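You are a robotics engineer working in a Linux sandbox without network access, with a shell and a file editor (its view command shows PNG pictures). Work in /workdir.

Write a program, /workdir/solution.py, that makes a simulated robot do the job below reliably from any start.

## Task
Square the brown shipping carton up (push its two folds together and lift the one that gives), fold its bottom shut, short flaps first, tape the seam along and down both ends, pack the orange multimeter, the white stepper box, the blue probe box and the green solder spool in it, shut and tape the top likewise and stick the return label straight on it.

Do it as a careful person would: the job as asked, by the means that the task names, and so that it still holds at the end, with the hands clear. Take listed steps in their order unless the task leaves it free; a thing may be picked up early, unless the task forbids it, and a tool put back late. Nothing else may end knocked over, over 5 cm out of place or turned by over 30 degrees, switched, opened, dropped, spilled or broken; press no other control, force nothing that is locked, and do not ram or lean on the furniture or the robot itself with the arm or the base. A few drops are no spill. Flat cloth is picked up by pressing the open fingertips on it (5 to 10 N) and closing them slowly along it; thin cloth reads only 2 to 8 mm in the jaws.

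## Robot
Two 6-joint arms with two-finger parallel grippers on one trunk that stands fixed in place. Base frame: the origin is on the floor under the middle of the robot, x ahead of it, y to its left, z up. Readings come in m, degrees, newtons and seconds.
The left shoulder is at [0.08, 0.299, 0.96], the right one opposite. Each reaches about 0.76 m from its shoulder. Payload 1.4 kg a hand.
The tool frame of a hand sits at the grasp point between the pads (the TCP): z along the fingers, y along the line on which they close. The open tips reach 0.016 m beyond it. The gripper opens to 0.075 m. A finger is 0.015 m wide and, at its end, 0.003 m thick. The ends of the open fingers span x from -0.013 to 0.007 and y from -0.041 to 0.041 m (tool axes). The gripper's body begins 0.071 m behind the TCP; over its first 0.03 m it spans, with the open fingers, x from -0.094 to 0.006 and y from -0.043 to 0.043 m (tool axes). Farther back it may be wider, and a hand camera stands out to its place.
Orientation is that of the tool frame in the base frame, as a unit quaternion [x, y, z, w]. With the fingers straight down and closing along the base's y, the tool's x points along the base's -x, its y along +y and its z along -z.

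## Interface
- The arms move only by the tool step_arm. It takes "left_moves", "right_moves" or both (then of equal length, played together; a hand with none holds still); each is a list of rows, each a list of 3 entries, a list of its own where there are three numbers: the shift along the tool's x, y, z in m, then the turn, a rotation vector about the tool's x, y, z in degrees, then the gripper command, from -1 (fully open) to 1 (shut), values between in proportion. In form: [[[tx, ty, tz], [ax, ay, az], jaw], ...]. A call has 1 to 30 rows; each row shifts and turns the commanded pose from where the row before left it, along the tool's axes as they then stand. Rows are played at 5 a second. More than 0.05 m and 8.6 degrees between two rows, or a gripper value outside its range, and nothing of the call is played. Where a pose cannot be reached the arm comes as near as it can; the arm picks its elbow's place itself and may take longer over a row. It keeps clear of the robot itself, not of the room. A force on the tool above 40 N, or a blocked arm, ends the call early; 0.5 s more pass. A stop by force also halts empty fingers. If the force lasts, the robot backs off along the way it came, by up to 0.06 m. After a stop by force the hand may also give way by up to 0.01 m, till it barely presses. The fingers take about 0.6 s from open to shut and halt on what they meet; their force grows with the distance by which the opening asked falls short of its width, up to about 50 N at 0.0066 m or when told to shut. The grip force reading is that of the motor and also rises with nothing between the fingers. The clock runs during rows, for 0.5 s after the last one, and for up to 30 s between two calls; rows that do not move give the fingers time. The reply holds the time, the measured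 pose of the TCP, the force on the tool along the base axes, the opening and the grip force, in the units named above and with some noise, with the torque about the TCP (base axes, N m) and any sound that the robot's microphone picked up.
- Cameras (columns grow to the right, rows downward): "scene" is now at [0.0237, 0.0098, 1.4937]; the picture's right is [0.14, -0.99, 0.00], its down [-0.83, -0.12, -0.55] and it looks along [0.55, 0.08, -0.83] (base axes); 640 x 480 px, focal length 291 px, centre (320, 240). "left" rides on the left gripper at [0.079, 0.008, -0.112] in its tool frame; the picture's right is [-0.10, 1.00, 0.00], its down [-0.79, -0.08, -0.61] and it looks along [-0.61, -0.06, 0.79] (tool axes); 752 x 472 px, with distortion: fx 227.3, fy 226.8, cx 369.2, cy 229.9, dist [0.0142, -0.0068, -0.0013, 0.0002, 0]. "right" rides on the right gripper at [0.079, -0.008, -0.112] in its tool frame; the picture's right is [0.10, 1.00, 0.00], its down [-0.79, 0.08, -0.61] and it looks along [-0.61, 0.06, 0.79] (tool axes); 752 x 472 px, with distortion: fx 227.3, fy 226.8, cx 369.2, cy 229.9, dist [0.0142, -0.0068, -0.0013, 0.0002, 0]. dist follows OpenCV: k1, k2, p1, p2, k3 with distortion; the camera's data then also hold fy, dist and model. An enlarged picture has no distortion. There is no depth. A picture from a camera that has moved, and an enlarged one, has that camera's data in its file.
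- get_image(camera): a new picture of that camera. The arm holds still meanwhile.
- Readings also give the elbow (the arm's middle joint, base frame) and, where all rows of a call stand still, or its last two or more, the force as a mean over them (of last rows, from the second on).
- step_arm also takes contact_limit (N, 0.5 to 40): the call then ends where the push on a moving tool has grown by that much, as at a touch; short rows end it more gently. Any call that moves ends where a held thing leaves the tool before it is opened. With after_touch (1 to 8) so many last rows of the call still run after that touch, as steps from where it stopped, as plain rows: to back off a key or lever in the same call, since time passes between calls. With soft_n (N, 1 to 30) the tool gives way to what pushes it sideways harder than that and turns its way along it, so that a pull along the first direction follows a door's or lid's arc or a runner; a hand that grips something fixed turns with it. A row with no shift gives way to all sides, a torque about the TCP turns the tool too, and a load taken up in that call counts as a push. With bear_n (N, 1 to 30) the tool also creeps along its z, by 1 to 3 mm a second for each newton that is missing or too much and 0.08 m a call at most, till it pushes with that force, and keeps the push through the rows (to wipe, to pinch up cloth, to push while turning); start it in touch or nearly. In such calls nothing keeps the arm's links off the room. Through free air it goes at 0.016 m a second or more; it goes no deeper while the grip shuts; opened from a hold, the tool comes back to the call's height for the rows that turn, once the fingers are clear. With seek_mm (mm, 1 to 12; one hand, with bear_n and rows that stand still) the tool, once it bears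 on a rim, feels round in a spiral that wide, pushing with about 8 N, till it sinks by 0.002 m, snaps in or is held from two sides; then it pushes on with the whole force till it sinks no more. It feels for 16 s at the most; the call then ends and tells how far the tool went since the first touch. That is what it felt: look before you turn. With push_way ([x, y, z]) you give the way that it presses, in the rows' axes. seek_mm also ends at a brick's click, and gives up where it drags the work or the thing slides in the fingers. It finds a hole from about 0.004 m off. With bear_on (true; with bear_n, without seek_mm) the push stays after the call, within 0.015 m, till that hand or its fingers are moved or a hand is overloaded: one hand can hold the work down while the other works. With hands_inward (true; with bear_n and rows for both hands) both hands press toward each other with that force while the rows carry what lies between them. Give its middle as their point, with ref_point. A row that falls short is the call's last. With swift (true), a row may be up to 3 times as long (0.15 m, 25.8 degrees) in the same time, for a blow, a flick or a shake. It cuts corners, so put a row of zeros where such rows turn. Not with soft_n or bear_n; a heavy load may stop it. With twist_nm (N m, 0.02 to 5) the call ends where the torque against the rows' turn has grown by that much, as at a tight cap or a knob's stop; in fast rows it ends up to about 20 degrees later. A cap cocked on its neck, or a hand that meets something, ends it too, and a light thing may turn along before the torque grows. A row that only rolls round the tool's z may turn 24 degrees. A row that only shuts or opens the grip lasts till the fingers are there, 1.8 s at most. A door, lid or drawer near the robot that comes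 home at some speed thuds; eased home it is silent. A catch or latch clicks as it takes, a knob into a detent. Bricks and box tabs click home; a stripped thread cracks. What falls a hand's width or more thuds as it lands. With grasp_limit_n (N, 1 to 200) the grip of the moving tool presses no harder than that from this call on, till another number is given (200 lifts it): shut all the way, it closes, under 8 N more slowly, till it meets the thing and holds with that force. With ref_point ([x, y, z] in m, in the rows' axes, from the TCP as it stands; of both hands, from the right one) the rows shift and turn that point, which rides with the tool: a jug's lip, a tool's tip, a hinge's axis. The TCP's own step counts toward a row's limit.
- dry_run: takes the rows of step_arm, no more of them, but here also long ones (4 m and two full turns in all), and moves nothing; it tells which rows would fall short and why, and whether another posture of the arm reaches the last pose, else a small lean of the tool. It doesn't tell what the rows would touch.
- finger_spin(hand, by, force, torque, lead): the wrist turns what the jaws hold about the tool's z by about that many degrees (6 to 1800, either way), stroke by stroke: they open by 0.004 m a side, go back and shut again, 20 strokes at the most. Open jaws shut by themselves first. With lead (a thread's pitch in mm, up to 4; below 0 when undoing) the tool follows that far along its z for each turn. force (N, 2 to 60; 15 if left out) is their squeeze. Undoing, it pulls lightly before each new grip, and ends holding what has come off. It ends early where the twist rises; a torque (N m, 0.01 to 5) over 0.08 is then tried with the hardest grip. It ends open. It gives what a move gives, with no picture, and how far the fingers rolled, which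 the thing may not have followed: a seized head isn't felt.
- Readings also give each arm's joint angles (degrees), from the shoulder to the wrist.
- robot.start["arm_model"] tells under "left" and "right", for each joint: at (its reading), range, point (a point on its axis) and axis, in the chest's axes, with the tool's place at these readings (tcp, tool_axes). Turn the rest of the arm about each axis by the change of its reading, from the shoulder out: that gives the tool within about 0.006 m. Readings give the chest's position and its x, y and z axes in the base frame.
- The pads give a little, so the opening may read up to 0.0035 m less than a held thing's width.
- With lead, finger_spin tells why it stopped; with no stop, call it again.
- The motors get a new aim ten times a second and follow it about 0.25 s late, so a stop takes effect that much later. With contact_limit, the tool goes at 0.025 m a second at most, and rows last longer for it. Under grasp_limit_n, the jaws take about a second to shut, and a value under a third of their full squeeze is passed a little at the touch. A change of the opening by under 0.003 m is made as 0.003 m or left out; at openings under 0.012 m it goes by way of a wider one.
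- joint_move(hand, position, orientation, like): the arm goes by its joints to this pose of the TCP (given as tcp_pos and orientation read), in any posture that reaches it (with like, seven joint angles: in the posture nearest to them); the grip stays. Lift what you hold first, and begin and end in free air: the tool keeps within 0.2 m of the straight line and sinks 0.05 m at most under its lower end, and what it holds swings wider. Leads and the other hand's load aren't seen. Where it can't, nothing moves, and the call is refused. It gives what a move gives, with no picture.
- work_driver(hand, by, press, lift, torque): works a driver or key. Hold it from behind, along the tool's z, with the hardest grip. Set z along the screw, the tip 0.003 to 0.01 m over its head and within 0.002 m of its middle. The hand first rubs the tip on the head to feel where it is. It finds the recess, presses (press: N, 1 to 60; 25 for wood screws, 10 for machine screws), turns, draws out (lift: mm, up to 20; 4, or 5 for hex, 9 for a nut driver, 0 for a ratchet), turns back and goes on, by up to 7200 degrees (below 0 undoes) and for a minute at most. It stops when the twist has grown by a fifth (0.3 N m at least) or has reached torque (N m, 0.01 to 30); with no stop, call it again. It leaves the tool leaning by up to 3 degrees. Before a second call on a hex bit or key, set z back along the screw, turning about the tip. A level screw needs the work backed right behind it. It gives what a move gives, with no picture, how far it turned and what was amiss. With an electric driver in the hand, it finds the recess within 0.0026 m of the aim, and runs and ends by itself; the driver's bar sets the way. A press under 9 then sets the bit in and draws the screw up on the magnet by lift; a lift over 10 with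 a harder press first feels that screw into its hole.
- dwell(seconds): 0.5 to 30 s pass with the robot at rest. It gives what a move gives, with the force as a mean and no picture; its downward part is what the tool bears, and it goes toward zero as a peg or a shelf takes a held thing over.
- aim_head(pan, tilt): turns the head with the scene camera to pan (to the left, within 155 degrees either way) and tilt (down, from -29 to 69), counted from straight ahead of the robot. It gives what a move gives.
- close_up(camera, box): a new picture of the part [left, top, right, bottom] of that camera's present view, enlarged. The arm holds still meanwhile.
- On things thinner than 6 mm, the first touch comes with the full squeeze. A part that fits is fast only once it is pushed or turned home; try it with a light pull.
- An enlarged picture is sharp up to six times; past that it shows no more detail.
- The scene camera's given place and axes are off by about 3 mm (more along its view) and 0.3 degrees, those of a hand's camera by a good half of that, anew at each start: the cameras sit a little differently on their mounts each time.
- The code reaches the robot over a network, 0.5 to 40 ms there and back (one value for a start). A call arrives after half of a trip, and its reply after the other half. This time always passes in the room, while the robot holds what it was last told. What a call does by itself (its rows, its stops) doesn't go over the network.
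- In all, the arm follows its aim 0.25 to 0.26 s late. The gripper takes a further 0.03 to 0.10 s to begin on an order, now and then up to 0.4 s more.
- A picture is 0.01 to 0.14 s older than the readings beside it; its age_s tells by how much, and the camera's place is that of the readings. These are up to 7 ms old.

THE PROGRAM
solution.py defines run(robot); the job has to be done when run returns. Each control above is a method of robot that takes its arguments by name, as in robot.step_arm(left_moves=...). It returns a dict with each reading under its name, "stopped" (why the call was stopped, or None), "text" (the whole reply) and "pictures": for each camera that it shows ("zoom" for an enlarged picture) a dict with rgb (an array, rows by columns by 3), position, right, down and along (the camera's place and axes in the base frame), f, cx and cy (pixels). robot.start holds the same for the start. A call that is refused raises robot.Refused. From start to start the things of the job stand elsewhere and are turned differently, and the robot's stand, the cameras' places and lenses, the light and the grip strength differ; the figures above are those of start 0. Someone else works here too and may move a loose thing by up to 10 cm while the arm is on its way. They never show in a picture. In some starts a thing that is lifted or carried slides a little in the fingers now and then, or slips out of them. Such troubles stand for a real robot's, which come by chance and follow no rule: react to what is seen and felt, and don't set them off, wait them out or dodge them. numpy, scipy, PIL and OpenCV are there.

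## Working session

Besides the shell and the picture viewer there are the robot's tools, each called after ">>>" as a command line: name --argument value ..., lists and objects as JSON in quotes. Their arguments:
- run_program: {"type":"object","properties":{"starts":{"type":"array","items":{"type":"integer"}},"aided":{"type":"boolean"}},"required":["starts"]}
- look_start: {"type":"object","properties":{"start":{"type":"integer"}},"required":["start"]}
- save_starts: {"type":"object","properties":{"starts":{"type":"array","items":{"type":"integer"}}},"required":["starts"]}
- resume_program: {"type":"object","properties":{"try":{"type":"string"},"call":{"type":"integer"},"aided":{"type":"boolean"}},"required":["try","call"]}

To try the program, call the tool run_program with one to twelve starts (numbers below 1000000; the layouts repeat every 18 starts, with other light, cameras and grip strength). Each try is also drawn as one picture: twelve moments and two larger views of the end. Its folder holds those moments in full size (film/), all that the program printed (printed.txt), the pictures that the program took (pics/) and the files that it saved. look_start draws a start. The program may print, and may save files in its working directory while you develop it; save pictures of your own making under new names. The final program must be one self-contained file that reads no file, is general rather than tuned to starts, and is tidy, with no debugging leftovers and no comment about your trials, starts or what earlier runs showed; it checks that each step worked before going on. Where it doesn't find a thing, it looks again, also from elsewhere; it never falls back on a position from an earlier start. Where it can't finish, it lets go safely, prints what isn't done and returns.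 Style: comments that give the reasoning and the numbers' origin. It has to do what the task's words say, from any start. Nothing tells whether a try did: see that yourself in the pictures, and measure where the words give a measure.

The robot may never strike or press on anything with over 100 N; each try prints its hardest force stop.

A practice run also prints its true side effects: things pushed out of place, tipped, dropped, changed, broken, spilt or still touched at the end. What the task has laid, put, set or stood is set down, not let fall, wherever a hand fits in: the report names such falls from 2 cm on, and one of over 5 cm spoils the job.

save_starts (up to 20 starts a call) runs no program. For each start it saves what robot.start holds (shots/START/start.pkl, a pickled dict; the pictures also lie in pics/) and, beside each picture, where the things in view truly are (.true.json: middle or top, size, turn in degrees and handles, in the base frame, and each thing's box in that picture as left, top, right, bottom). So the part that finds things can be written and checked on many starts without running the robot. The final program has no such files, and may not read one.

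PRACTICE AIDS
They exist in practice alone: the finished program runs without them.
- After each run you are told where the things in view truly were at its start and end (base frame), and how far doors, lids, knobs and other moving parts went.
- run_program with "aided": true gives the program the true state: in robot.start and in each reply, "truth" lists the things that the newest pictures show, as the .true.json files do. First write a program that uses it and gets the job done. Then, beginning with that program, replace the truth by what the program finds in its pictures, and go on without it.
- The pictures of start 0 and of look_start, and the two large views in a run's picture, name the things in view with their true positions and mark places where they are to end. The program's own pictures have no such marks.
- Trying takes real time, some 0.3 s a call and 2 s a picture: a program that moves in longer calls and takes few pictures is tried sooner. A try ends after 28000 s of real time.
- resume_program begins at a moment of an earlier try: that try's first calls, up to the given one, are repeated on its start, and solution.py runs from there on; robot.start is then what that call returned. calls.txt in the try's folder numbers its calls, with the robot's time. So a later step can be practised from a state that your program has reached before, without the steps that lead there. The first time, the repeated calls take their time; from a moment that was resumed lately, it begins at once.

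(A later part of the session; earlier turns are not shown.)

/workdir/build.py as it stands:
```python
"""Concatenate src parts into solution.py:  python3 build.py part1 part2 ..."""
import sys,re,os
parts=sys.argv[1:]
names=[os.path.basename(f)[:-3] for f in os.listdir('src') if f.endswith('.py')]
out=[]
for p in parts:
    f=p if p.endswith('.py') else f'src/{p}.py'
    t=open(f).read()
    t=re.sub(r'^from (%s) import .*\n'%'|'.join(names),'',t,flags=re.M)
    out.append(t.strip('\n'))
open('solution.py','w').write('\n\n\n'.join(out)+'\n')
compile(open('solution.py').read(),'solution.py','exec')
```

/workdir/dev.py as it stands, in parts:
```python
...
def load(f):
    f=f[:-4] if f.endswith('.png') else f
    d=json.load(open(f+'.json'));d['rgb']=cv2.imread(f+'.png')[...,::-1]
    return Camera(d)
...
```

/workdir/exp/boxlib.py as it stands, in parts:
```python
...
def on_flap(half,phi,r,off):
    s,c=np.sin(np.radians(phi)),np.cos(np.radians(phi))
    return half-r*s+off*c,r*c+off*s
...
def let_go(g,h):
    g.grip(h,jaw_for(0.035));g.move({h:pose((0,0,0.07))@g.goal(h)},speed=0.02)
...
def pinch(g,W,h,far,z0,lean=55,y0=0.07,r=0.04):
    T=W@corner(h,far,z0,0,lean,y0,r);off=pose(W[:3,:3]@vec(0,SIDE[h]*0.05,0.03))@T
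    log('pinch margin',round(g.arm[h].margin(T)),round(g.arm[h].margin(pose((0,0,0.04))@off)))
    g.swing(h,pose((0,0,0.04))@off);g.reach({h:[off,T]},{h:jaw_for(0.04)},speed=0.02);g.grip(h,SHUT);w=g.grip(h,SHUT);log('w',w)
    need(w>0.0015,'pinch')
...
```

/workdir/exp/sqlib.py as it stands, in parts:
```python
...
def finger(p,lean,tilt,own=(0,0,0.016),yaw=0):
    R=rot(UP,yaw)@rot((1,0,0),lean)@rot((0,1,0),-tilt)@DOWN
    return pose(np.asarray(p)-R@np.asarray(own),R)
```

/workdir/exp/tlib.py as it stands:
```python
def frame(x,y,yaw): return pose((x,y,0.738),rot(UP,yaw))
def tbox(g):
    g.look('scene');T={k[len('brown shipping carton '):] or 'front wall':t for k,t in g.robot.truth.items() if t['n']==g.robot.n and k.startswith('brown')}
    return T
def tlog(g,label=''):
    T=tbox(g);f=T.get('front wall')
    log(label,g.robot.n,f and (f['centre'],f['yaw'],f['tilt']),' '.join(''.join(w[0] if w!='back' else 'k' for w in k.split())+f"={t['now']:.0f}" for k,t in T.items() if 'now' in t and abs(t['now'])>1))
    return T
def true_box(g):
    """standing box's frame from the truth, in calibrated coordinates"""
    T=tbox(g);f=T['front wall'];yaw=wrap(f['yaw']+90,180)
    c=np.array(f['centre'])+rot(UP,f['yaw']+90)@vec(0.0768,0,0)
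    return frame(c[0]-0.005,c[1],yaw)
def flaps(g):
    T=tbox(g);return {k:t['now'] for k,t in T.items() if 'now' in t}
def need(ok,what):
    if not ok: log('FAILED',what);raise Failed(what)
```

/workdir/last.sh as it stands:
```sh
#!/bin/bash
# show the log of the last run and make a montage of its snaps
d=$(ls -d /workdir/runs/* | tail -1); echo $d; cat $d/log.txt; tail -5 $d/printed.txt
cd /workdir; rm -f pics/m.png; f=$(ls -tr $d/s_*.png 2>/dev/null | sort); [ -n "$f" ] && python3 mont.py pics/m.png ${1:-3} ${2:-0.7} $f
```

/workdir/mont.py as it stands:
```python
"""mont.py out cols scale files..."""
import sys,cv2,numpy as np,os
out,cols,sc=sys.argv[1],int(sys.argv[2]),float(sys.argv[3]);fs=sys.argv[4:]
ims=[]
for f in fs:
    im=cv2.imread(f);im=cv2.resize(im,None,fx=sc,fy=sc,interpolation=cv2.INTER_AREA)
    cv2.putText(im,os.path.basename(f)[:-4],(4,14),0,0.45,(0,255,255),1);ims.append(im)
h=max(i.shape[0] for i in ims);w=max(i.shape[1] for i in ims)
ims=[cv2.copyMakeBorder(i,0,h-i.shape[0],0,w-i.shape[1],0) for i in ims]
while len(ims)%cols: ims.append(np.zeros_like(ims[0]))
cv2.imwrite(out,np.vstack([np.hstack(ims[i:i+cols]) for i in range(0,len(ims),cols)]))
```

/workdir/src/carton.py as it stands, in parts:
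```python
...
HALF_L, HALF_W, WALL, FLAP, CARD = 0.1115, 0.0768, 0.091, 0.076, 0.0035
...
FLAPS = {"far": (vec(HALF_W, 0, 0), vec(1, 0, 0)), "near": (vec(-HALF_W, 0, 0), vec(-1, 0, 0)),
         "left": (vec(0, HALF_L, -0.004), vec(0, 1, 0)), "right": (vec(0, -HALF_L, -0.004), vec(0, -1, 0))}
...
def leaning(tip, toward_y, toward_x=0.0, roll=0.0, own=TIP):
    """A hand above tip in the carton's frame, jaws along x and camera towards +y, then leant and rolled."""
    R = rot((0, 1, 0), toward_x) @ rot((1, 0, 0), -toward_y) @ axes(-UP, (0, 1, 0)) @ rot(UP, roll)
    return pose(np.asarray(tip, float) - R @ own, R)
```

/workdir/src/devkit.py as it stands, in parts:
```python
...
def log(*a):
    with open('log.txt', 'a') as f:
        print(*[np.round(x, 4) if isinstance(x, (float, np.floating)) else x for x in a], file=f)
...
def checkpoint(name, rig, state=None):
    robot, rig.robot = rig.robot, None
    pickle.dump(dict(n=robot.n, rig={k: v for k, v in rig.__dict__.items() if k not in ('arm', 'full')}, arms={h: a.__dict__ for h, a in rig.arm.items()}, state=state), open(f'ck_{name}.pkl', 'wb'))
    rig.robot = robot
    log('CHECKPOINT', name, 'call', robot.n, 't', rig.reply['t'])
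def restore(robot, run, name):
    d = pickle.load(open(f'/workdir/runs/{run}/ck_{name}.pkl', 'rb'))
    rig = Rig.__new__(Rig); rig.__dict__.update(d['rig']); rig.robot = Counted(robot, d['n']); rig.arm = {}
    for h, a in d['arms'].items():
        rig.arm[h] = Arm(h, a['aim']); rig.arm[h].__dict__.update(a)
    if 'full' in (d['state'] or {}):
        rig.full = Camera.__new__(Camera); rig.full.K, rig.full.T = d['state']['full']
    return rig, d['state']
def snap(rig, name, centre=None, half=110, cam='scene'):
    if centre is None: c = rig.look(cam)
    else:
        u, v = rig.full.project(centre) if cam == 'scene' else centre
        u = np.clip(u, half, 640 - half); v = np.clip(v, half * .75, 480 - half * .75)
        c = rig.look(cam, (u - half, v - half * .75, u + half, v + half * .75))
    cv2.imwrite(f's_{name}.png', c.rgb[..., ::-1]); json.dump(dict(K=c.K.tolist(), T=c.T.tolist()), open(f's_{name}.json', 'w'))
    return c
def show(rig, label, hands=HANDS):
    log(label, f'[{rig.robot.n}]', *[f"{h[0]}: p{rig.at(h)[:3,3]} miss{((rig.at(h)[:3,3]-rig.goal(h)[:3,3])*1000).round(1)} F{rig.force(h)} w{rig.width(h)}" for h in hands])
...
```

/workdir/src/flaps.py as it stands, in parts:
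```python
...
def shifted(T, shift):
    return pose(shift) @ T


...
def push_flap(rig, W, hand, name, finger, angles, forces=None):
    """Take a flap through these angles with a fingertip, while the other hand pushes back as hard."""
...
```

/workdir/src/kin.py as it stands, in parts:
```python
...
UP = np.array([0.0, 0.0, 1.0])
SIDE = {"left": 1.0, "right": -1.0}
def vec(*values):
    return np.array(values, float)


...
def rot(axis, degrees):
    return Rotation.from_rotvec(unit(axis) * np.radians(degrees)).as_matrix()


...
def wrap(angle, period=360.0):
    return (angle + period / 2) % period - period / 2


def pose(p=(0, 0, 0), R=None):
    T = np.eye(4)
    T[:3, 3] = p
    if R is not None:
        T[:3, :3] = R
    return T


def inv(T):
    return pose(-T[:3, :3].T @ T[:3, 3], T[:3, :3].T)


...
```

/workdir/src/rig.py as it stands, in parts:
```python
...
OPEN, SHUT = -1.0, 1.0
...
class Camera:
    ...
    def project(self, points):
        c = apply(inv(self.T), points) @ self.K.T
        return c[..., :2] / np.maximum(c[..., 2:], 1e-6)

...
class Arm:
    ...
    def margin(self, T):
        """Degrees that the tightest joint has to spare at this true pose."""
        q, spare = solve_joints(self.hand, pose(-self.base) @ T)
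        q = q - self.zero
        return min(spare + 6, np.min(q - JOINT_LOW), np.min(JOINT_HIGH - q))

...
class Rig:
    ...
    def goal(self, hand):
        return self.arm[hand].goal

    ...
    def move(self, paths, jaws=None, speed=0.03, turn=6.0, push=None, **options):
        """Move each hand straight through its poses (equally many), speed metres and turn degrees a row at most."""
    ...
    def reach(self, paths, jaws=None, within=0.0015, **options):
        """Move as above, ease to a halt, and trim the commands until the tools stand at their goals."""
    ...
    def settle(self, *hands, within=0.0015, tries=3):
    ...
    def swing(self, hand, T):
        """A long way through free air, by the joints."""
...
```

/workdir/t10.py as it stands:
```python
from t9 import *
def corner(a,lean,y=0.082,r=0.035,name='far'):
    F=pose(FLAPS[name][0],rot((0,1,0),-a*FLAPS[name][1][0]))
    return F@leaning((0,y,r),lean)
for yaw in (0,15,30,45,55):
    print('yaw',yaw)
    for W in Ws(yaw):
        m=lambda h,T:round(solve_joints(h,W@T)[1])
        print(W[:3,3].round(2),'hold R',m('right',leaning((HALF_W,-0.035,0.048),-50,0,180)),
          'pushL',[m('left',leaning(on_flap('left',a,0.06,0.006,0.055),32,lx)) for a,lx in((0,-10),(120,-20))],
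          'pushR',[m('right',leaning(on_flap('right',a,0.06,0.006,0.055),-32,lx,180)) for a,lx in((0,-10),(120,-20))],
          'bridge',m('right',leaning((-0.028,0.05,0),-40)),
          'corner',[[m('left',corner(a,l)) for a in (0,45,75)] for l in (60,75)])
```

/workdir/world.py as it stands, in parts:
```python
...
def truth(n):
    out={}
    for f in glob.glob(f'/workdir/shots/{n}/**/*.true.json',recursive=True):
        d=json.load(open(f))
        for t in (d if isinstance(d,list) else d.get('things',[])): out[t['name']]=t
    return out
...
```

```bash
cd /workdir && python3 t10.py
```

```text
yaw 0
[0.4  0.   0.83] hold R 42 pushL [49, 57] pushR [49, 57] bridge -12 corner [[30, 34, -9], [15, 20, -6]]
[0.4 0.  0.9] hold R 36 pushL [33, 57] pushR [33, 57] bridge -12 corner [[30, 39, 11], [15, 20, 11]]
[ 0.4  -0.08  0.83] hold R 39 pushL [51, 65] pushR [36, 46] bridge 2 corner [[34, 41, -4], [21, 28, -4]]
[ 0.4  -0.08  0.9 ] hold R 26 pushL [35, 65] pushR [27, 46] bridge 2 corner [[34, 45, 14], [21, 32, 11]]
[ 0.45 -0.03  0.83] hold R 37 pushL [44, 57] pushR [41, 50] bridge -3 corner [[31, 42, 3], [16, 23, 5]]
[ 0.45 -0.03  0.9 ] hold R 21 pushL [27, 57] pushR [25, 50] bridge -3 corner [[31, 42, 19], [16, 23, 18]]
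[0.5  0.   0.83] hold R -6 pushL [34, 51] pushR [34, 51] bridge -4 corner [[18, 37, 12], [14, 19, 15]]
[0.5 0.  0.9] hold R -38 pushL [12, 48] pushR [12, 48] bridge -4 corner [[-15, 37, 26], [14, 19, 20]]
[ 0.5  -0.08  0.83] hold R 3 pushL [22, 42] pushR [30, 42] bridge 7 corner [[16, 46, 15], [19, 28, 15]]
[ 0.5  -0.08  0.9 ] hold R -34 pushL [-18, 34] pushR [11, 42] bridge 7 corner [[-17, 46, 27], [19, 28, 26]]
yaw 15
[0.4  0.   0.83] hold R 25 pushL [60, 53] pushR [32, 41] bridge 9 corner [[37, 22, -23], [24, 12, -25]]
[0.4 0.  0.9] hold R 6 pushL [44, 60] pushR [17, 41] bridge 9 corner [[37, 27, 2], [24, 24, -4]]
[ 0.4  -0.08  0.83] hold R 16 pushL [62, 66] pushR [19, 29] bridge 23 corner [[45, 31, -11], [35, 12, -17]]
[ 0.4  -0.08  0.9 ] hold R -1 pushL [46, 72] pushR [12, 29] bridge 23 corner [[45, 35, 9], [35, 31, 1]]
[ 0.45 -0.03  0.83] hold R -20 pushL [57, 70] pushR [23, 34] bridge 18 corner [[39, 35, -8], [27, 20, -11]]
[ 0.45 -0.03  0.9 ] hold R -45 pushL [41, 70] pushR [3, 34] bridge 18 corner [[39, 40, 11], [27, 37, 6]]
[0.5  0.   0.83] hold R -73 pushL [50, 66] pushR [-23, 35] bridge 16 corner [[36, 43, 0], [23, 29, -1]]
[0.5 0.  0.9] hold R -96 pushL [34, 60] pushR [-52, 31] bridge 16 corner [[36, 49, 16], [23, 35, 13]]
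[ 0.5  -0.08  0.83] hold R -65 pushL [47, 53] pushR [-16, 26] bridge 28 corner [[41, 44, 6], [31, 28, 3]]
[ 0.5  -0.08  0.9 ] hold R -89 pushL [31, 46] pushR [-46, 26] bridge 24 corner [[41, 56, 20], [31, 43, 15]]
yaw 30
[0.4  0.   0.83] hold R -32 pushL [51, 49] pushR [14, 24] bridge 30 corner [[38, 14, -27], [27, -5, -38]]
[0.4 0.  0.9] hold R -57 pushL [49, 56] pushR [-16, 24] bridge 29 corner [[46, 20, 0], [32, 13, -13]]
[ 0.4  -0.08  0.83] hold R -21 pushL [61, 63] pushR [4, 12] bridge 37 corner [[43, 27, -9], [30, 3, -23]]
[ 0.4  -0.08  0.9 ] hold R -42 pushL [50, 70] pushR [-9, 12] bridge 23 corner [[51, 31, 10], [36, 23, -3]]
[ 0.45 -0.03  0.83] hold R -73 pushL [65, 65] pushR [-25, 17] bridge 30 corner [[51, 28, -11], [38, 7, -21]]
[ 0.45 -0.03  0.9 ] hold R -96 pushL [48, 71] pushR [-54, 17] bridge 17 corner [[51, 32, 8], [43, 26, -2]]
[0.5  0.   0.83] hold R -127 pushL [61, 73] pushR [-77, 15] bridge 15 corner [[47, 34, -6], [38, 14, -12]]
[0.5 0.  0.9] hold R -148 pushL [45, 67] pushR [-103, -9] bridge 0 corner [[47, 40, 12], [38, 33, 4]]
[ 0.5  -0.08  0.83] hold R -114 pushL [60, 59] pushR [-67, 8] bridge 14 corner [[55, 38, 4], [44, 18, -5]]
[ 0.5  -0.08  0.9 ] hold R -135 pushL [44, 52] pushR [-94, 8] bridge 1 corner [[55, 49, 19], [48, 34, 10]]
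yaw 45
[0.4  0.   0.83] hold R -79 pushL [45, 48] pushR [-34, 7] bridge 22 corner [[24, 14, -18], [13, -11, -39]]
[0.4 0.  0.9] hold R -101 pushL [51, 55] pushR [-63, 7] bridge 10 corner [[34, 20, 7], [19, 9, -14]]
[ 0.4  -0.08  0.83] hold R -56 pushL [57, 64] pushR [-18, -5] bridge 20 corner [[32, 30, 1], [21, 3, -19]]
[ 0.4  -0.08  0.9 ] hold R -79 pushL [50, 67] pushR [-47, -5] bridge 7 corner [[41, 34, 19], [26, 22, 0]]
[ 0.45 -0.03  0.83] hold R -116 pushL [59, 64] pushR [-73, 0] bridge 9 corner [[37, 28, -5], [25, 2, -22]]
[ 0.45 -0.03  0.9 ] hold R -137 pushL [51, 70] pushR [-100, 0] bridge -5 corner [[46, 32, 13], [31, 21, -2]]
[0.5  0.   0.83] hold R -172 pushL [66, 70] pushR [-126, -39] bridge -38 corner [[47, 32, -4], [31, 7, -17]]
[0.5 0.  0.9] hold R -191 pushL [50, 69] pushR [-151, -56] bridge -50 corner [[55, 36, 13], [40, 27, 1]]
[ 0.5  -0.08  0.83] hold R -151 pushL [63, 60] pushR [-112, -22] bridge -18 corner [[54, 39, 9], [32, 14, -5]]
[ 0.5  -0.08  0.9 ] hold R -171 pushL [47, 53] pushR [-137, -39] bridge -31 corner [[61, 49, 23], [46, 32, 9]]
yaw 55
[0.4  0.   0.83] hold R -104 pushL [45, 50] pushR [-64, -4] bridge 10 corner [[19, 18, -5], [7, -7, -32]]
[0.4 0.  0.9] hold R -125 pushL [48, 57] pushR [-91, -4] bridge -3 corner [[29, 24, 17], [14, 10, -8]]
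[ 0.4  -0.08  0.83] hold R -76 pushL [59, 62] pushR [-44, -16] bridge 10 corner [[29, 36, 15], [18, 9, -11]]
[ 0.4  -0.08  0.9 ] hold R -98 pushL [46, 60] pushR [-72, -16] bridge -2 corner [[38, 41, 24], [23, 26, 6]]
[ 0.45 -0.03  0.83] hold R -139 pushL [58, 65] pushR [-101, -11] bridge -7 corner [[32, 31, 4], [20, 4, -17]]
[ 0.45 -0.03  0.9 ] hold R -158 pushL [49, 66] pushR [-127, -27] bridge -26 corner [[40, 36, 20], [25, 23, 1]]
[0.5  0.   0.83] hold R -195 pushL [63, 70] pushR [-155, -67] bridge -63 corner [[40, 34, 2], [25, 6, -15]]
[0.5 0.  0.9] hold R -213 pushL [50, 66] pushR [-179, -82] bridge -74 corner [[48, 38, 18], [33, 26, 2]]
[ 0.5  -0.08  0.83] hold R -170 pushL [61, 58] pushR [-138, -47] bridge -41 corner [[49, 45, 16], [28, 16, -2]]
[ 0.5  -0.08  0.9 ] hold R -189 pushL [45, 51] pushR [-162, -63] bridge -53 corner [[56, 53, 29], [41, 33, 12]]
```

```bash
cd /workdir && cat > exp/e27.py <<'E'
def rim(g,level):
    T=tbox(g);f=T['front wall'];a=[t['now'] if k!='back wall' else 180-t['now'] for k,t in T.items() if k.endswith(' wall') and 'now' in t]
    a=np.radians(a[0] if a else 90);c=np.array(f['centre'])+rot(UP,f['yaw']+90)@vec(np.sin(a),-np.cos(a),0)*HALF_W
    return pose((c[0]-0.005,c[1],0.738+level),rot(UP,wrap(f['yaw']+90-30,180)+30))
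def steps(g,W,h,name,finger,seqs,key):
    log(name,'margins',[round(g.arm[h].margin(W@finger(s[-1]))) for s in seqs])
    for s in seqs:
        push_flap(g,W,h,name,finger,s);show(g,s[-1],[h]);T=tlog(g)
        if key in T and s[-1]>40 and T[key]['now']<s[-1]-35: pic(g,W);need(False,key)
def pic(g,W,half=110): snap(g,f'{g.robot.n}',W[:3,3]+0.03*UP,half)
def corner(a,lean=62,y=0.082,r=0.035):
    return pose(FLAPS['far'][0],rot((0,1,0),-a))@leaning((0,y,r),lean)
def short(g,W,h,key):
    s=SIDE[h]
    f=lambda a,off=0.006:leaning(on_flap(h,a,0.06,off,0.055),s*32,-20,90-90*s)
    g.swing(h,shifted(W@f(0,0.035),0.05*UP));g.reach({h:W@f(0,0.025)},{h:SHUT});g.move({h:W@f(0,0.008)},speed=0.008)
    steps(g,W,h,h,f,((0,7,15,22,30),(45,60),(75,90,105,122)),key)
    push_flap(g,W,h,h,f,(100,75,55),(2,0,0));g.move({h:shifted(g.goal(h),0.07*UP+0.03*s*W[:3,1])});tlog(g,'rest')
def carry(g,h,W,W1,lift=0.008):
    own=inv(W)@g.goal(h);g.move({h:[g.goal(h)]*2},push={h:vec(0,0,0)})
    g.move({h:[shifted(W@own,lift*UP),shifted(W1@own,lift*UP),W1@own]},speed=0.008,turn=3);g.settle(h);tlog(g,'carried')
def shut_flaps(g,level,st,end):
    W=rim(g,level)
    need(pinch(g,'right',W@leaning((HALF_W,-0.035,0.048),-50,0,180),0.06*UP),'far pinch')
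    short(g,W,'left',f'left {end} flap')
    W=rim(g,level)
    need(pinch(g,'left',W@corner(0),W[:3,:3]@vec(0,0.05,0.03)),'corner');let_go(g,'right',0.07*UP)
    carry(g,'left',W,pose((0.43,-0.04,W[2,3]),rot(UP,10)))
    W=rim(g,level)
    short(g,W,'right',f'right {end} flap')
    checkpoint('short',g,st)
    bridge(g,level,st,end)
def bridge(g,level,st,end):
    W=rim(g,level)
    B=lambda z:W@leaning((-0.027,0.056,z),-40,own=vec(-0.008,0,0.016))
    log('bridge margin',g.arm['right'].margin(B(0)),g.arm['right'].margin(B(0.1)))
    g.arm['right'].push_at=vec(-0.05,0,-0.02)
    g.swing('right',B(0.12));g.reach({'right':B(0.05)});pic(g,W,90)
    g.move({'right':[B(-0.008)]*3},speed=0.008,push={'right':-6*UP});show(g,'bridged');tlog(g);pic(g,W,90)
    g.move({'left':[W@corner(0)]*2},push={'left':-5*UP})
    for seq in ((8,15,22,30),(40,50)):
        g.move({'left':[W@corner(a) for a in seq]},speed=0.008,turn=4);show(g,seq[-1]);tlog(g)
    pic(g,W,90)
    g.move({'right':[B(0.02),shifted(B(0.13),-0.015*W[:3,0])]},speed=0.012,push={'right':vec(0,0,0)});tlog(g,'trapped');pic(g,W,90)
    checkpoint('trapped',g,st)
def trial(robot):
    g,st=restore(robot,'032_start0','up');tlog(g)
    shut_flaps(g,0.167,st,'bottom')
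E
python3 build.py kin rig calib body carton flaps devkit exp/tlib.py exp/e27.py
```

```text
(no output)
```

>>> resume_program --try "032_start0" --call 158 --aided true

```text
start 0: the program ran to its end; ended at 168 s after 17 calls; force stops 0; side effects: pc carton left bottom is still touched; pc carton back bottom is still touched; picture: runs/053_start0/film.png
truly, at the start (base frame, m): brown shipping carton middle [0.487, 0.125, 0.742], turned -90.0 degrees; orange multimeter middle [0.372, 0.333, 0.755], turned 164.0 degrees; brown shipping carton inside top [0.447, 0.125, 0.818], turned -90.0 degrees; white stepper box middle [0.362, 0.445, 0.759], turned -40.0 degrees; blue probe box middle [0.495, 0.316, 0.752], turned -167.0 degrees; green solder spool middle [0.492, -0.36, 0.754], turned -75.0 degrees; return label middle [0.597, 0.36, 0.815], turned -90.0 degrees; brown shipping carton back bottom flap middle [0.403, -0.025, 0.751], turned to 0.0 degrees (shut 90.0, open 0.0); brown shipping carton left bottom flap middle [0.407, 0.16, 0.748], turned to 0.0 degrees (shut 90.0, open 0.0); brown shipping carton front bottom flap middle [0.403, 0.125, 0.742], turned to 0.0 degrees (shut 90.0, open 0.0); brown shipping carton back wall middle [0.487, -0.025, 0.751], turned to 178.0 degrees (shut 90.0, open 0.0); brown shipping carton left wall middle [0.487, 0.16, 0.748], turned to 2.0 degrees (shut 90.0, open 0.0); brown shipping carton left top flap middle [0.567, 0.16, 0.748], turned to 0.0 degrees (shut 90.0, open 0.0); brown shipping carton back top flap middle [0.571, -0.025, 0.751], turned to 0.0 degrees (shut 90.0, open 0.0); white sleeve middle [0.399, 0.586, 0.762], turned 90.0 degrees; label feeder middle [0.623, 0.36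, 0.777], turned -90.0 degrees
truly, at the end (base frame, m): brown shipping carton middle [0.361, -0.017, 0.862], turned -91.0 degrees; orange multimeter middle [0.372, 0.333, 0.755], turned 164.0 degrees; brown shipping carton inside top [0.438, -0.019, 0.901], turned -91.0 degrees; white stepper box middle [0.362, 0.445, 0.759], turned -40.0 degrees; blue probe box middle [0.495, 0.316, 0.752], turned -167.0 degrees; green solder spool middle [0.492, -0.36, 0.754], turned -75.0 degrees; return label middle [0.597, 0.36, 0.815], turned -90.0 degrees; brown shipping carton back bottom flap middle [0.512, 0.009, 0.945], turned to 0.2 degrees (shut 90.0, open 0.0); brown shipping carton left bottom flap middle [0.44, 0.101, 0.941], turned to 11.1 degrees (shut 90.0, open 0.0); brown shipping carton left wall middle [0.439, 0.108, 0.861], turned to 101.4 degrees (shut 90.0, open 0.0); brown shipping carton back wall middle [0.512, 0.009, 0.862], turned to 78.6 degrees (shut 90.0, open 0.0); brown shipping carton right bottom flap middle [0.434, -0.116, 0.942], turned to -0.0 degrees (shut 90.0, open 0.0); brown shipping carton front bottom flap middle [0.361, -0.017, 0.945], turned to 0.3 degrees (shut 90.0, open 0.0); brown shipping carton right wall middle [0.435, -0.116, 0.862], turned to 101.4 degrees (shut 90.0, open 0.0); brown shipping carton left top flap middle [0.439, 0.108, 0.782], turned to 0.0 degrees (shut 90.0, open 0.0); brown shipping carton back top flap middle [0.512, 0.009, 0.778], turned to 0.1 degrees (shut 90.0, open 0.0)
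truly, parts that move: brown shipping carton back bottom flap turns from 90 (shut) to 0 (open) degrees: 0 at the start, 0 to 0.7 on the way, 0.2 at the end; brown shipping carton left bottom flap turns from 90 (shut) to 0 (open) degrees: 0 at the start, 0 to 12.9 on the way, 11.1 at the end; brown shipping carton front bottom flap turns from 90 (shut) to 0 (open) degrees: 0 at the start, 0 to 0.3 on the way, 0.3 at the end; brown shipping carton back wall turns from 90 (shut) to 0 (open) degrees: 178 at the start, 78.6 to 178 on the way, 78.6 at the end; brown shipping carton left wall turns from 90 (shut) to 0 (open) degrees: 2 at the start, 2 to 101.4 on the way, 101.4 at the end; brown shipping carton left top flap turns from 90 (shut) to 0 (open) degrees: 0 at the start, 0 to 0 on the way, 0 at the end; brown shipping carton back top flap turns from 90 (shut) to 0 (open) degrees: 0 at the start, 0 to 0.1 on the way, 0.1 at the end; brown shipping carton right bottom flap turns from 90 (shut) to 0 (open) degrees: -0 at the start, -0 to -0 on the way, -0 at the end
```

```bash
cd /workdir && ./last.sh 2 0.8
```

```text
/workdir/runs/053_start0
 159 ([0.359, 0.038, 0.861], -90.0, 90) 
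left margins [48, 51, 52]
30 [171] l: p[0.4794 0.1325 0.9636] miss[-1.8 -0.7 -5.1] F[-2.6  6.4  0.9] w0.0
 172 ([0.357, 0.037, 0.861], -90.0, 90) kw=98 lbf=13 rw=82 lw=82
60 [173] l: p[0.4662 0.1231 0.9323] miss[-14.9  14.  -16.6] F[-1.5  5.5  6.1] w0.0
 174 ([0.361, -0.017, 0.862], -91.0, 90) kw=79 lbf=11 rw=101 lw=101
FAILED left bottom flap
Failed: left bottom flap
```

View /workdir/pics/m.png

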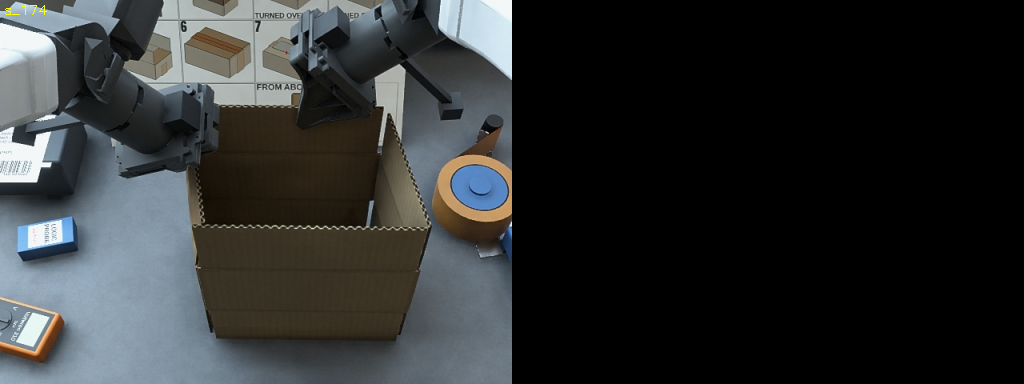

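```bash
cd /workdir && ls runs/053_start0 runs/053_start0/pics | head -30; cat dev.py world.py | head -70; ls shots/0 shots/0/pics; sed -n 40,110p src/calib.py; cat exp/e4.py | head -30
```

```text
runs/053_start0:
calls.txt
film
film.png
log.txt
pics
printed.txt
s_174.json
s_174.png
solution.py

runs/053_start0/pics:
185_zoom.json
185_zoom.png
186_scene.json
186_scene.png
187_scene.json
187_scene.png
200_scene.json
200_scene.png
202_scene.json
202_scene.png
203_zoom.json
203_zoom.png
import sys,json,pickle,glob,os
sys.path.insert(0,'/workdir/src')
from kin import *
from rig import *
np.set_printoptions(precision=4,suppress=True,linewidth=170)
def load(f):
    f=f[:-4] if f.endswith('.png') else f
    d=json.load(open(f+'.json'));d['rgb']=cv2.imread(f+'.png')[...,::-1]
    return Camera(d)
def ortho(c,x0,x1,y0,y1,z,res):
    xs=np.arange(x1,x0,-res);ys=np.arange(y1,y0,-res)
    P=np.stack([*np.meshgrid(xs,ys,indexing='ij'),np.full((len(xs),len(ys)),z)],-1)
    uv=c.project(P).astype(np.float32)
    return cv2.remap(c.rgb,uv[...,0],uv[...,1],cv2.INTER_CUBIC)
def save(f,rgb): cv2.imwrite(f,np.ascontiguousarray(rgb[...,::-1]))
def grid(im,x1,y1,res,step=0.02):
    im=im.copy()
    for x in np.arange(np.floor(x1/step)*step,x1-im.shape[0]*res,-step):
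        r=int(round((x1-x)/res));cv2.line(im,(0,r),(im.shape[1],r),(255,255,0),1);cv2.putText(im,f'{x:.2f}',(0,r-2),0,0.35,(255,255,255),1)
    for y in np.arange(np.floor(y1/step)*step,y1-im.shape[1]*res,-step):
        r=int(round((y1-y)/res));cv2.line(im,(r,0),(r,im.shape[0]),(255,255,0),1);cv2.putText(im,f'{y:.2f}',(r+1,10),0,0.35,(255,255,255),1)
    return im
def snap(f):
    f=f[:-4] if f.endswith('.png') else f
    d=json.load(open(f+'.json'));c=Camera.__new__(Camera);c.K=np.array(d['K']);c.T=np.array(d['T']);c.rgb=np.ascontiguousarray(cv2.imread(f+'.png')[...,::-1]);return c
def up(c,s):
    c2=Camera.__new__(Camera);c2.T=c.T;c2.K=c.K.copy();c2.K[:2]*=s;c2.K[:2,2]+=(s-1)/2;c2.rgb=cv2.resize(c.rgb,None,fx=s,fy=s,interpolation=cv2.INTER_CUBIC);return c2
def poly(c,P,col=(255,0,0),closed=True):
    cv2.polylines(c.rgb,[(c.project(P)*16).astype(np.int32)],closed,col,1,cv2.LINE_AA,4)
def dot(c,P,col=(0,255,0)):
    for p in np.reshape(P,(-1,3)): cv2.circle(c.rgb,tuple((c.project(p)*16).astype(int)),32,col,-1,cv2.LINE_AA,4)
from dev import *
from body import *
def truth(n):
    out={}
    for f in glob.glob(f'/workdir/shots/{n}/**/*.true.json',recursive=True):
        d=json.load(open(f))
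        for t in (d if isinstance(d,list) else d.get('things',[])): out[t['name']]=t
    return out
def blocks(n):
    t=truth(n);B=[]
    for k in ('orange multimeter','white stepper box','blue probe box','green solder spool','label feeder','return label'):
        if k in t: B.append(Block(k,pose(t[k]['centre'],rot(UP,t[k]['yaw'])),t[k]['size']))
    if 'blue tape gun' in t:
        g=t['blue tape gun'];R=rot(UP,g['yaw']);G=pose(vec(*g['centre'])+R@vec(-0.0794,-0.0124,0),R)
        B+=[Block('handle',G,(0.125,0.022,0.028)),Block('roll',G@pose((0.123,0.027,0)),(0.108,0.108,0.054),0.054),Block('roller',G@pose((0.21,-0.02,0)),(0.07,0.05,0.056))]
    return B
def report(hand,T,B,w=0.0):
    b=arm_balls(hand,T,w);d=sorted((round(1000*k.distance(b).min()),k.name) for k in B)
    return f'm{solve_joints(hand,T)[1]:.0f} q{solve_joints(hand,T)[0].round(0)} {d[:2]} low{(b[:,2]-b[:,3]).min():.3f}'
shots/0:
pics
start.pkl

shots/0/pics:
000_left.json
000_left.png
000_left.true.json
000_right.json
000_right.png
000_right.true.json
000_scene.json
000_scene.png
000_scene.true.json
            distance = 2 - 2 * looks_i @ looks_j.T
            two = np.partition(distance, 1, axis=1)
            clear = np.flatnonzero(two[:, 0] < 0.6 * two[:, 1])
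            if len(clear) < 12:
                continue
            a, b = rays_i[clear], rays_j[distance[clear].argmin(1)]
            good = cv2.findEssentialMat(a[:, :2] / a[:, 2:], b[:, :2] / b[:, 2:], np.eye(3), cv2.RANSAC, 0.999, 0.004)[1]
            if good is not None and good.sum() >= 12:
                good = good[:, 0] > 0
                pairs.append((np.full(good.sum(), i), np.full(good.sum(), j), a[good], b[good]))
    if not pairs:
        raise Failed("the cameras show too little to calibrate the arms")
    return [np.concatenate(column) for column in zip(*pairs)]


def survey(rig):
    """Hand-camera pictures from many postures, each with its joint readings."""
    shots = []
    for hand in HANDS:
        mirror = vec(1, SIDE[hand], 1)
        for place, target, roll in SURVEY:
            place, target = mirror * place, mirror * target
            rig.swing(hand, pose(place, axes(target - place, (-1, 0, -1)) @ rot(UP, roll * SIDE[hand])))
            rig.reply = rig.robot.dwell(seconds=0.5)
            cam = Camera(rig.robot.get_image(camera=hand)["pictures"][hand])
            q = (rig.joints(hand) + solve_joints(hand, rig.read(hand))[0]) / 2
            shots.append(dict(hand=hand, cam=cam, q=q, heading=np.tanh(2 * rig.lag(hand) / DEAD_BAND), seat=inv(rig.read(hand)) @ cam.T))
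        rig.swing(hand, parked(hand))
    return shots


def calibrate(rig, tiles, shots):
    """Fit each arm's joint zeros, base shift and camera mount so that matched rays of all cameras meet."""
    i, j, a, b = match_features([features(c, False) for c in tiles] + [features(s["cam"], True) for s in shots], len(tiles))
    # Spread of each unknown: the wrist joints err by degrees, the mounts as the robot's description says.
    one_arm = [1, 1, 1, 3, 3, 3] + [0.015] * 3 + [0.0017] * 3 + [0.18] * 3
    spread = np.array(one_arm * 2 + [0.003] * 3 + [0.3] * 3)
    head_poses = [c.T for c in tiles]

    def cameras(x):
        x = x * spread
        for k, hand in enumerate(HANDS):
            arm, own = rig.arm[hand], x[15 * k:15 * k + 15]
            arm.zero, arm.base, arm.mount = own[:6], own[6:9], small_pose(own[9:])
        rig.head_mount = small_pose(x[30:])
        return np.array([T @ rig.head_mount for T in head_poses]
                        + [rig.arm[s["hand"]].true_pose(s["q"], s["heading"]) @ s["seat"] @ rig.arm[s["hand"]].mount for s in shots])

    def misses(x):
        T = cameras(x)
        ray_a, ray_b = np.einsum("nij,nj->ni", T[i, :3, :3], a), np.einsum("nij,nj->ni", T[j, :3, :3], b)
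        between = T[j, :3, 3] - T[i, :3, 3]
        plane_a, plane_b = np.cross(between, ray_a), np.cross(between, ray_b)
        return 227 * (plane_a * ray_b).sum(1) / np.sqrt((plane_a ** 2).sum(1) + (plane_b ** 2).sum(1))

    x = np.zeros(len(spread))
    for reach in (20, 8, 3, 1.5, 1, 0.7, 0.7):
        miss = misses(x)
        slope = np.array([(misses(x + 1e-3 * e) - miss) / 1e-3 for e in np.eye(len(x))]).T
        step = np.zeros(len(x))
        for _ in range(5):
            weight = 1 / (1 + ((miss + slope @ step) / reach) ** 2)
            step = -np.linalg.solve((slope.T * weight) @ slope + np.eye(len(x)), slope.T @ (weight * miss) + x)
        x += step
    error = np.median(np.abs(misses(x)))
    for cam, T in zip(tiles + [s["cam"] for s in shots], cameras(x)):
        cam.T = T
    for hand in HANDS:
        rig.arm[hand].goal = rig.at(hand)
    return error, len(i)
def run(robot):
    g=Rig(Counted(robot))
    for h in HANDS: g.swing(h,parked(h))
    g.reply=g.robot.aim_head(pan=0,tilt=52)
    g.full=g.look('scene')
    tiles=[]
    for p in ((0.62,0.36,0.78),(0.62,0.05,0.8),(0.62,-0.3,0.78)):
        u,v=g.full.project(p);w=0.42*g.full.K[0,0]
        tiles.append(g.look('scene',(u-w,v-w*.75,u+w,v+w*.75)))
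    shots=survey(g)
    t=time.time()
    log(calibrate(g,tiles,shots),time.time()-t)
    g.full.T=g.full.T@g.head_mount
    for h in HANDS: log(h,g.arm[h].zero,g.arm[h].base,g.arm[h].mount[:3,3],rotvec(g.arm[h].mount[:3,:3]))
    log(g.head_mount[:3,3],rotvec(g.head_mount[:3,:3]))
    pickle.dump(dict(tiles=[(c.rgb,c.K,c.T) for c in tiles],shots=[dict(s,cam=(s['cam'].rgb,s['cam'].K,s['cam'].T)) for s in shots]),open('survey.pkl','wb'))
    full=g.full; g.full=None
    checkpoint('cal',g,dict(full=(full.K,full.T)))
    rng=np.random.default_rng(0)
    D=axes((0.2,0,-1),(-1,0,0))
    g.swing('right',pose((0.35,-0.2,0.9),D))
    for i in range(8):
        T=pose(vec(0.4,-0.1,0.88)+rng.uniform(-0.07,0.07,3),D@Rotation.from_rotvec(rng.uniform(-.2,.2,3)).as_matrix())
        g.move({'right':T});show(g,'move',['right'])
        for k in range(2): g.settle('right',tries=1);show(g,'   settle',['right'])
    # touch the table
    for x,y in ((0.33,-0.12),(0.62,-0.14)):
        g.move({'right':[pose((0.33,-0.12,0.85),D),pose((x,y,0.85),D if x<0.5 else axes((0.6,0,-1),(-1,0,0)))]},{'right':SHUT})
        R=g.goal('right')[:3,:3]
        g.move({'right':pose((x,y,0.765),R)});g.settle('right')
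```

```bash
cd /workdir && python3 - <<'E'
import cv2,numpy as np
ims=[cv2.resize(cv2.imread(f'shots/{n}/pics/000_scene.png')[40:400,80:560],None,fx=0.6,fy=0.6,interpolation=cv2.INTER_AREA) for n in range(18)]
cv2.imwrite('pics/m.png',np.vstack([np.hstack(ims[i:i+6]) for i in (0,6,12)]))
E
```

```text
(no output)
```

View /workdir/pics/m.png

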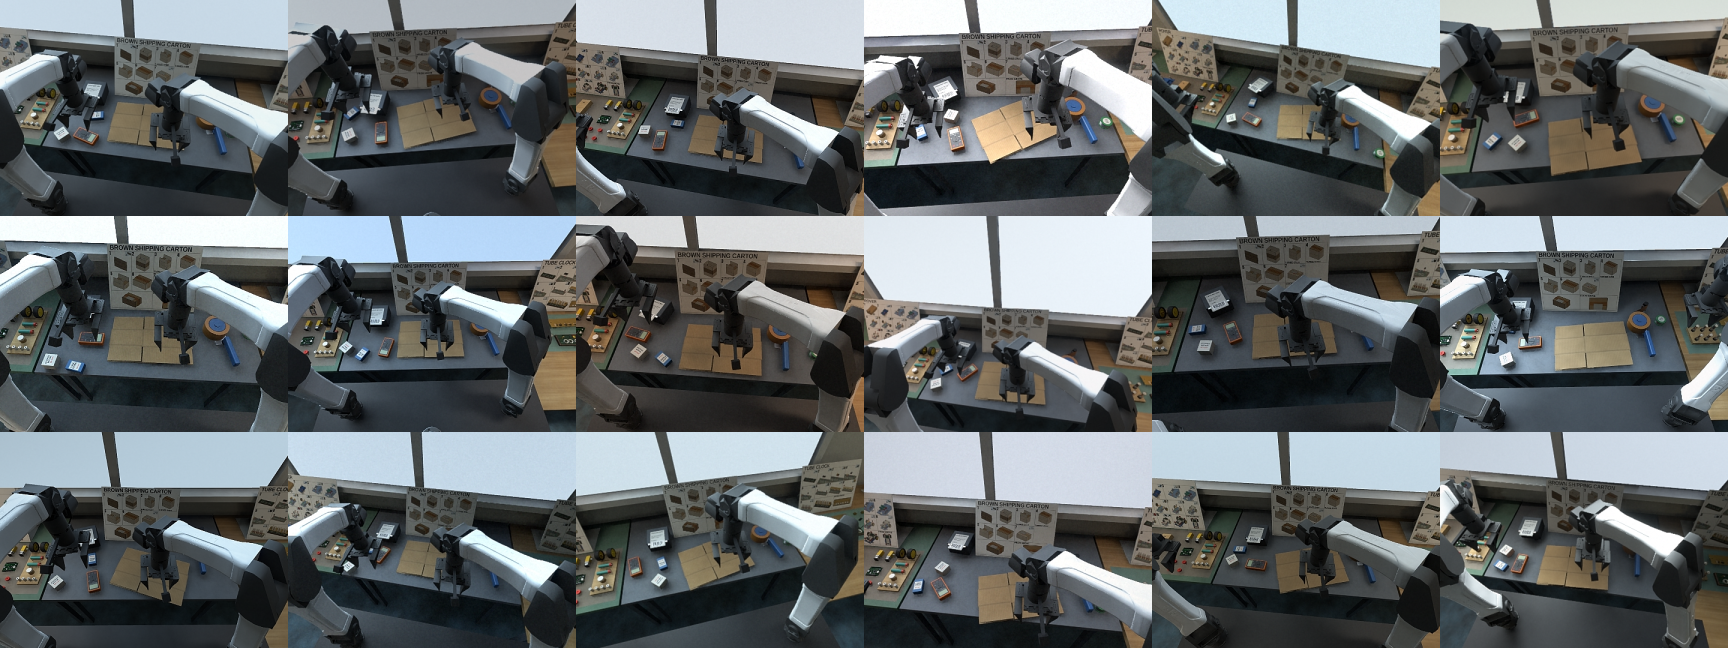

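```bash
cd /workdir && cat > t11.py <<'E'
from world import *
for n in range(18):
    c=load(f'shots/{n}/pics/000_scene.png');t=truth(n)
    im=c.rgb.astype(float)
    def samp(P):
        uv=np.round(c.project(P)).astype(int);ok=(uv>=0).all(-1)&(uv[:,0]<640)&(uv[:,1]<480);return im[uv[ok,1],uv[ok,0]]
    X,Y=np.meshgrid(np.linspace(0.39,0.58,20),np.linspace(-0.4,0.4,60));tab=samp(np.stack([X,Y,0*X+0.74],-1).reshape(-1,3))
    w=(tab[:,0]-tab[:,2])/tab.sum(1);ref=np.median(tab[(w<0.08)&(w>-0.15)],0)
    b=t['brown shipping carton'];C=vec(*b['centre'])
    X,Y=np.meshgrid(np.linspace(-0.1,0.1,15),np.linspace(-0.1,0.1,15));car=samp(C+np.stack([X,Y,0*X],-1).reshape(-1,3))
    car=car/ref*ref.mean();w=(car[:,0]-car[:,2])/car.sum(1);car=np.median(car[w>0.12],0)
    o=f'{n} f{c.K[0,0]:.0f} table{ref.round()} carton{car.round()} w{(car[0]-car[2])/car.sum():.2f}'
    print(o)
E
python3 t11.py; python3 -c "
import json;d=json.load(open('/workdir/shots/0/pics/000_scene.true.json'));print([ (t['name'],t.get('size')) for t in (d if isinstance(d,list) else d['things'])])"
```

```text
0 f291 table[68. 76. 83.] carton[140. 112.  79.] w0.18
1 f271 table[55. 60. 66.] carton[135. 112.  81.] w0.16
2 f278 table[72. 76. 79.] carton[121.  97.  71.] w0.17
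3 f321 table[124. 129. 137.] carton[239. 192. 140.] w0.17
4 f239 table[76. 82. 83.] carton[157. 130.  94.] w0.17
5 f314 table[70. 71. 73.] carton[119.  98.  70.] w0.17
[('brown shipping carton', [0.22, 0.091, 0.004]), ('orange multimeter', [0.056, 0.11, 0.031]), ('brown shipping carton inside', [0.208, 0.138]), ('white stepper box', [0.052, 0.052, 0.038]), ('blue probe box', [0.04, 0.07, 0.024]), ('green solder spool', [0.052, 0.052, 0.028]), ('return label', [0.076, 0.114, 0.0]), ('brown shipping carton back bottom flap', None), ('brown shipping carton left bottom flap', None), ('brown shipping carton front bottom flap', None), ('brown shipping carton back wall', None), ('brown shipping carton left wall', None), ('brown shipping carton left top flap', None), ('brown shipping carton back top flap', None), ('white sleeve', [0.012, 0.012, 0.024]), ('label feeder', [0.12, 0.118, 0.075])]/workdir/t11.py:8: RuntimeWarning: invalid value encountered in divide
  w=(tab[:,0]-tab[:,2])/tab.sum(1);ref=np.median(tab[(w<0.08)&(w>-0.15)],0)
/workdir/t11.py:11: RuntimeWarning: invalid value encountered in divide
  car=car/ref*ref.mean();w=(car[:,0]-car[:,2])/car.sum(1);car=np.median(car[w>0.12],0)
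Traceback (most recent call last):
  File "/workdir/t11.py", line 9, in <module>
    b=t['brown shipping carton'];C=vec(*b['centre'])
      ~^^^^^^^^^^^^^^^^^^^^^^^^^
KeyError: 'brown shipping carton'
```

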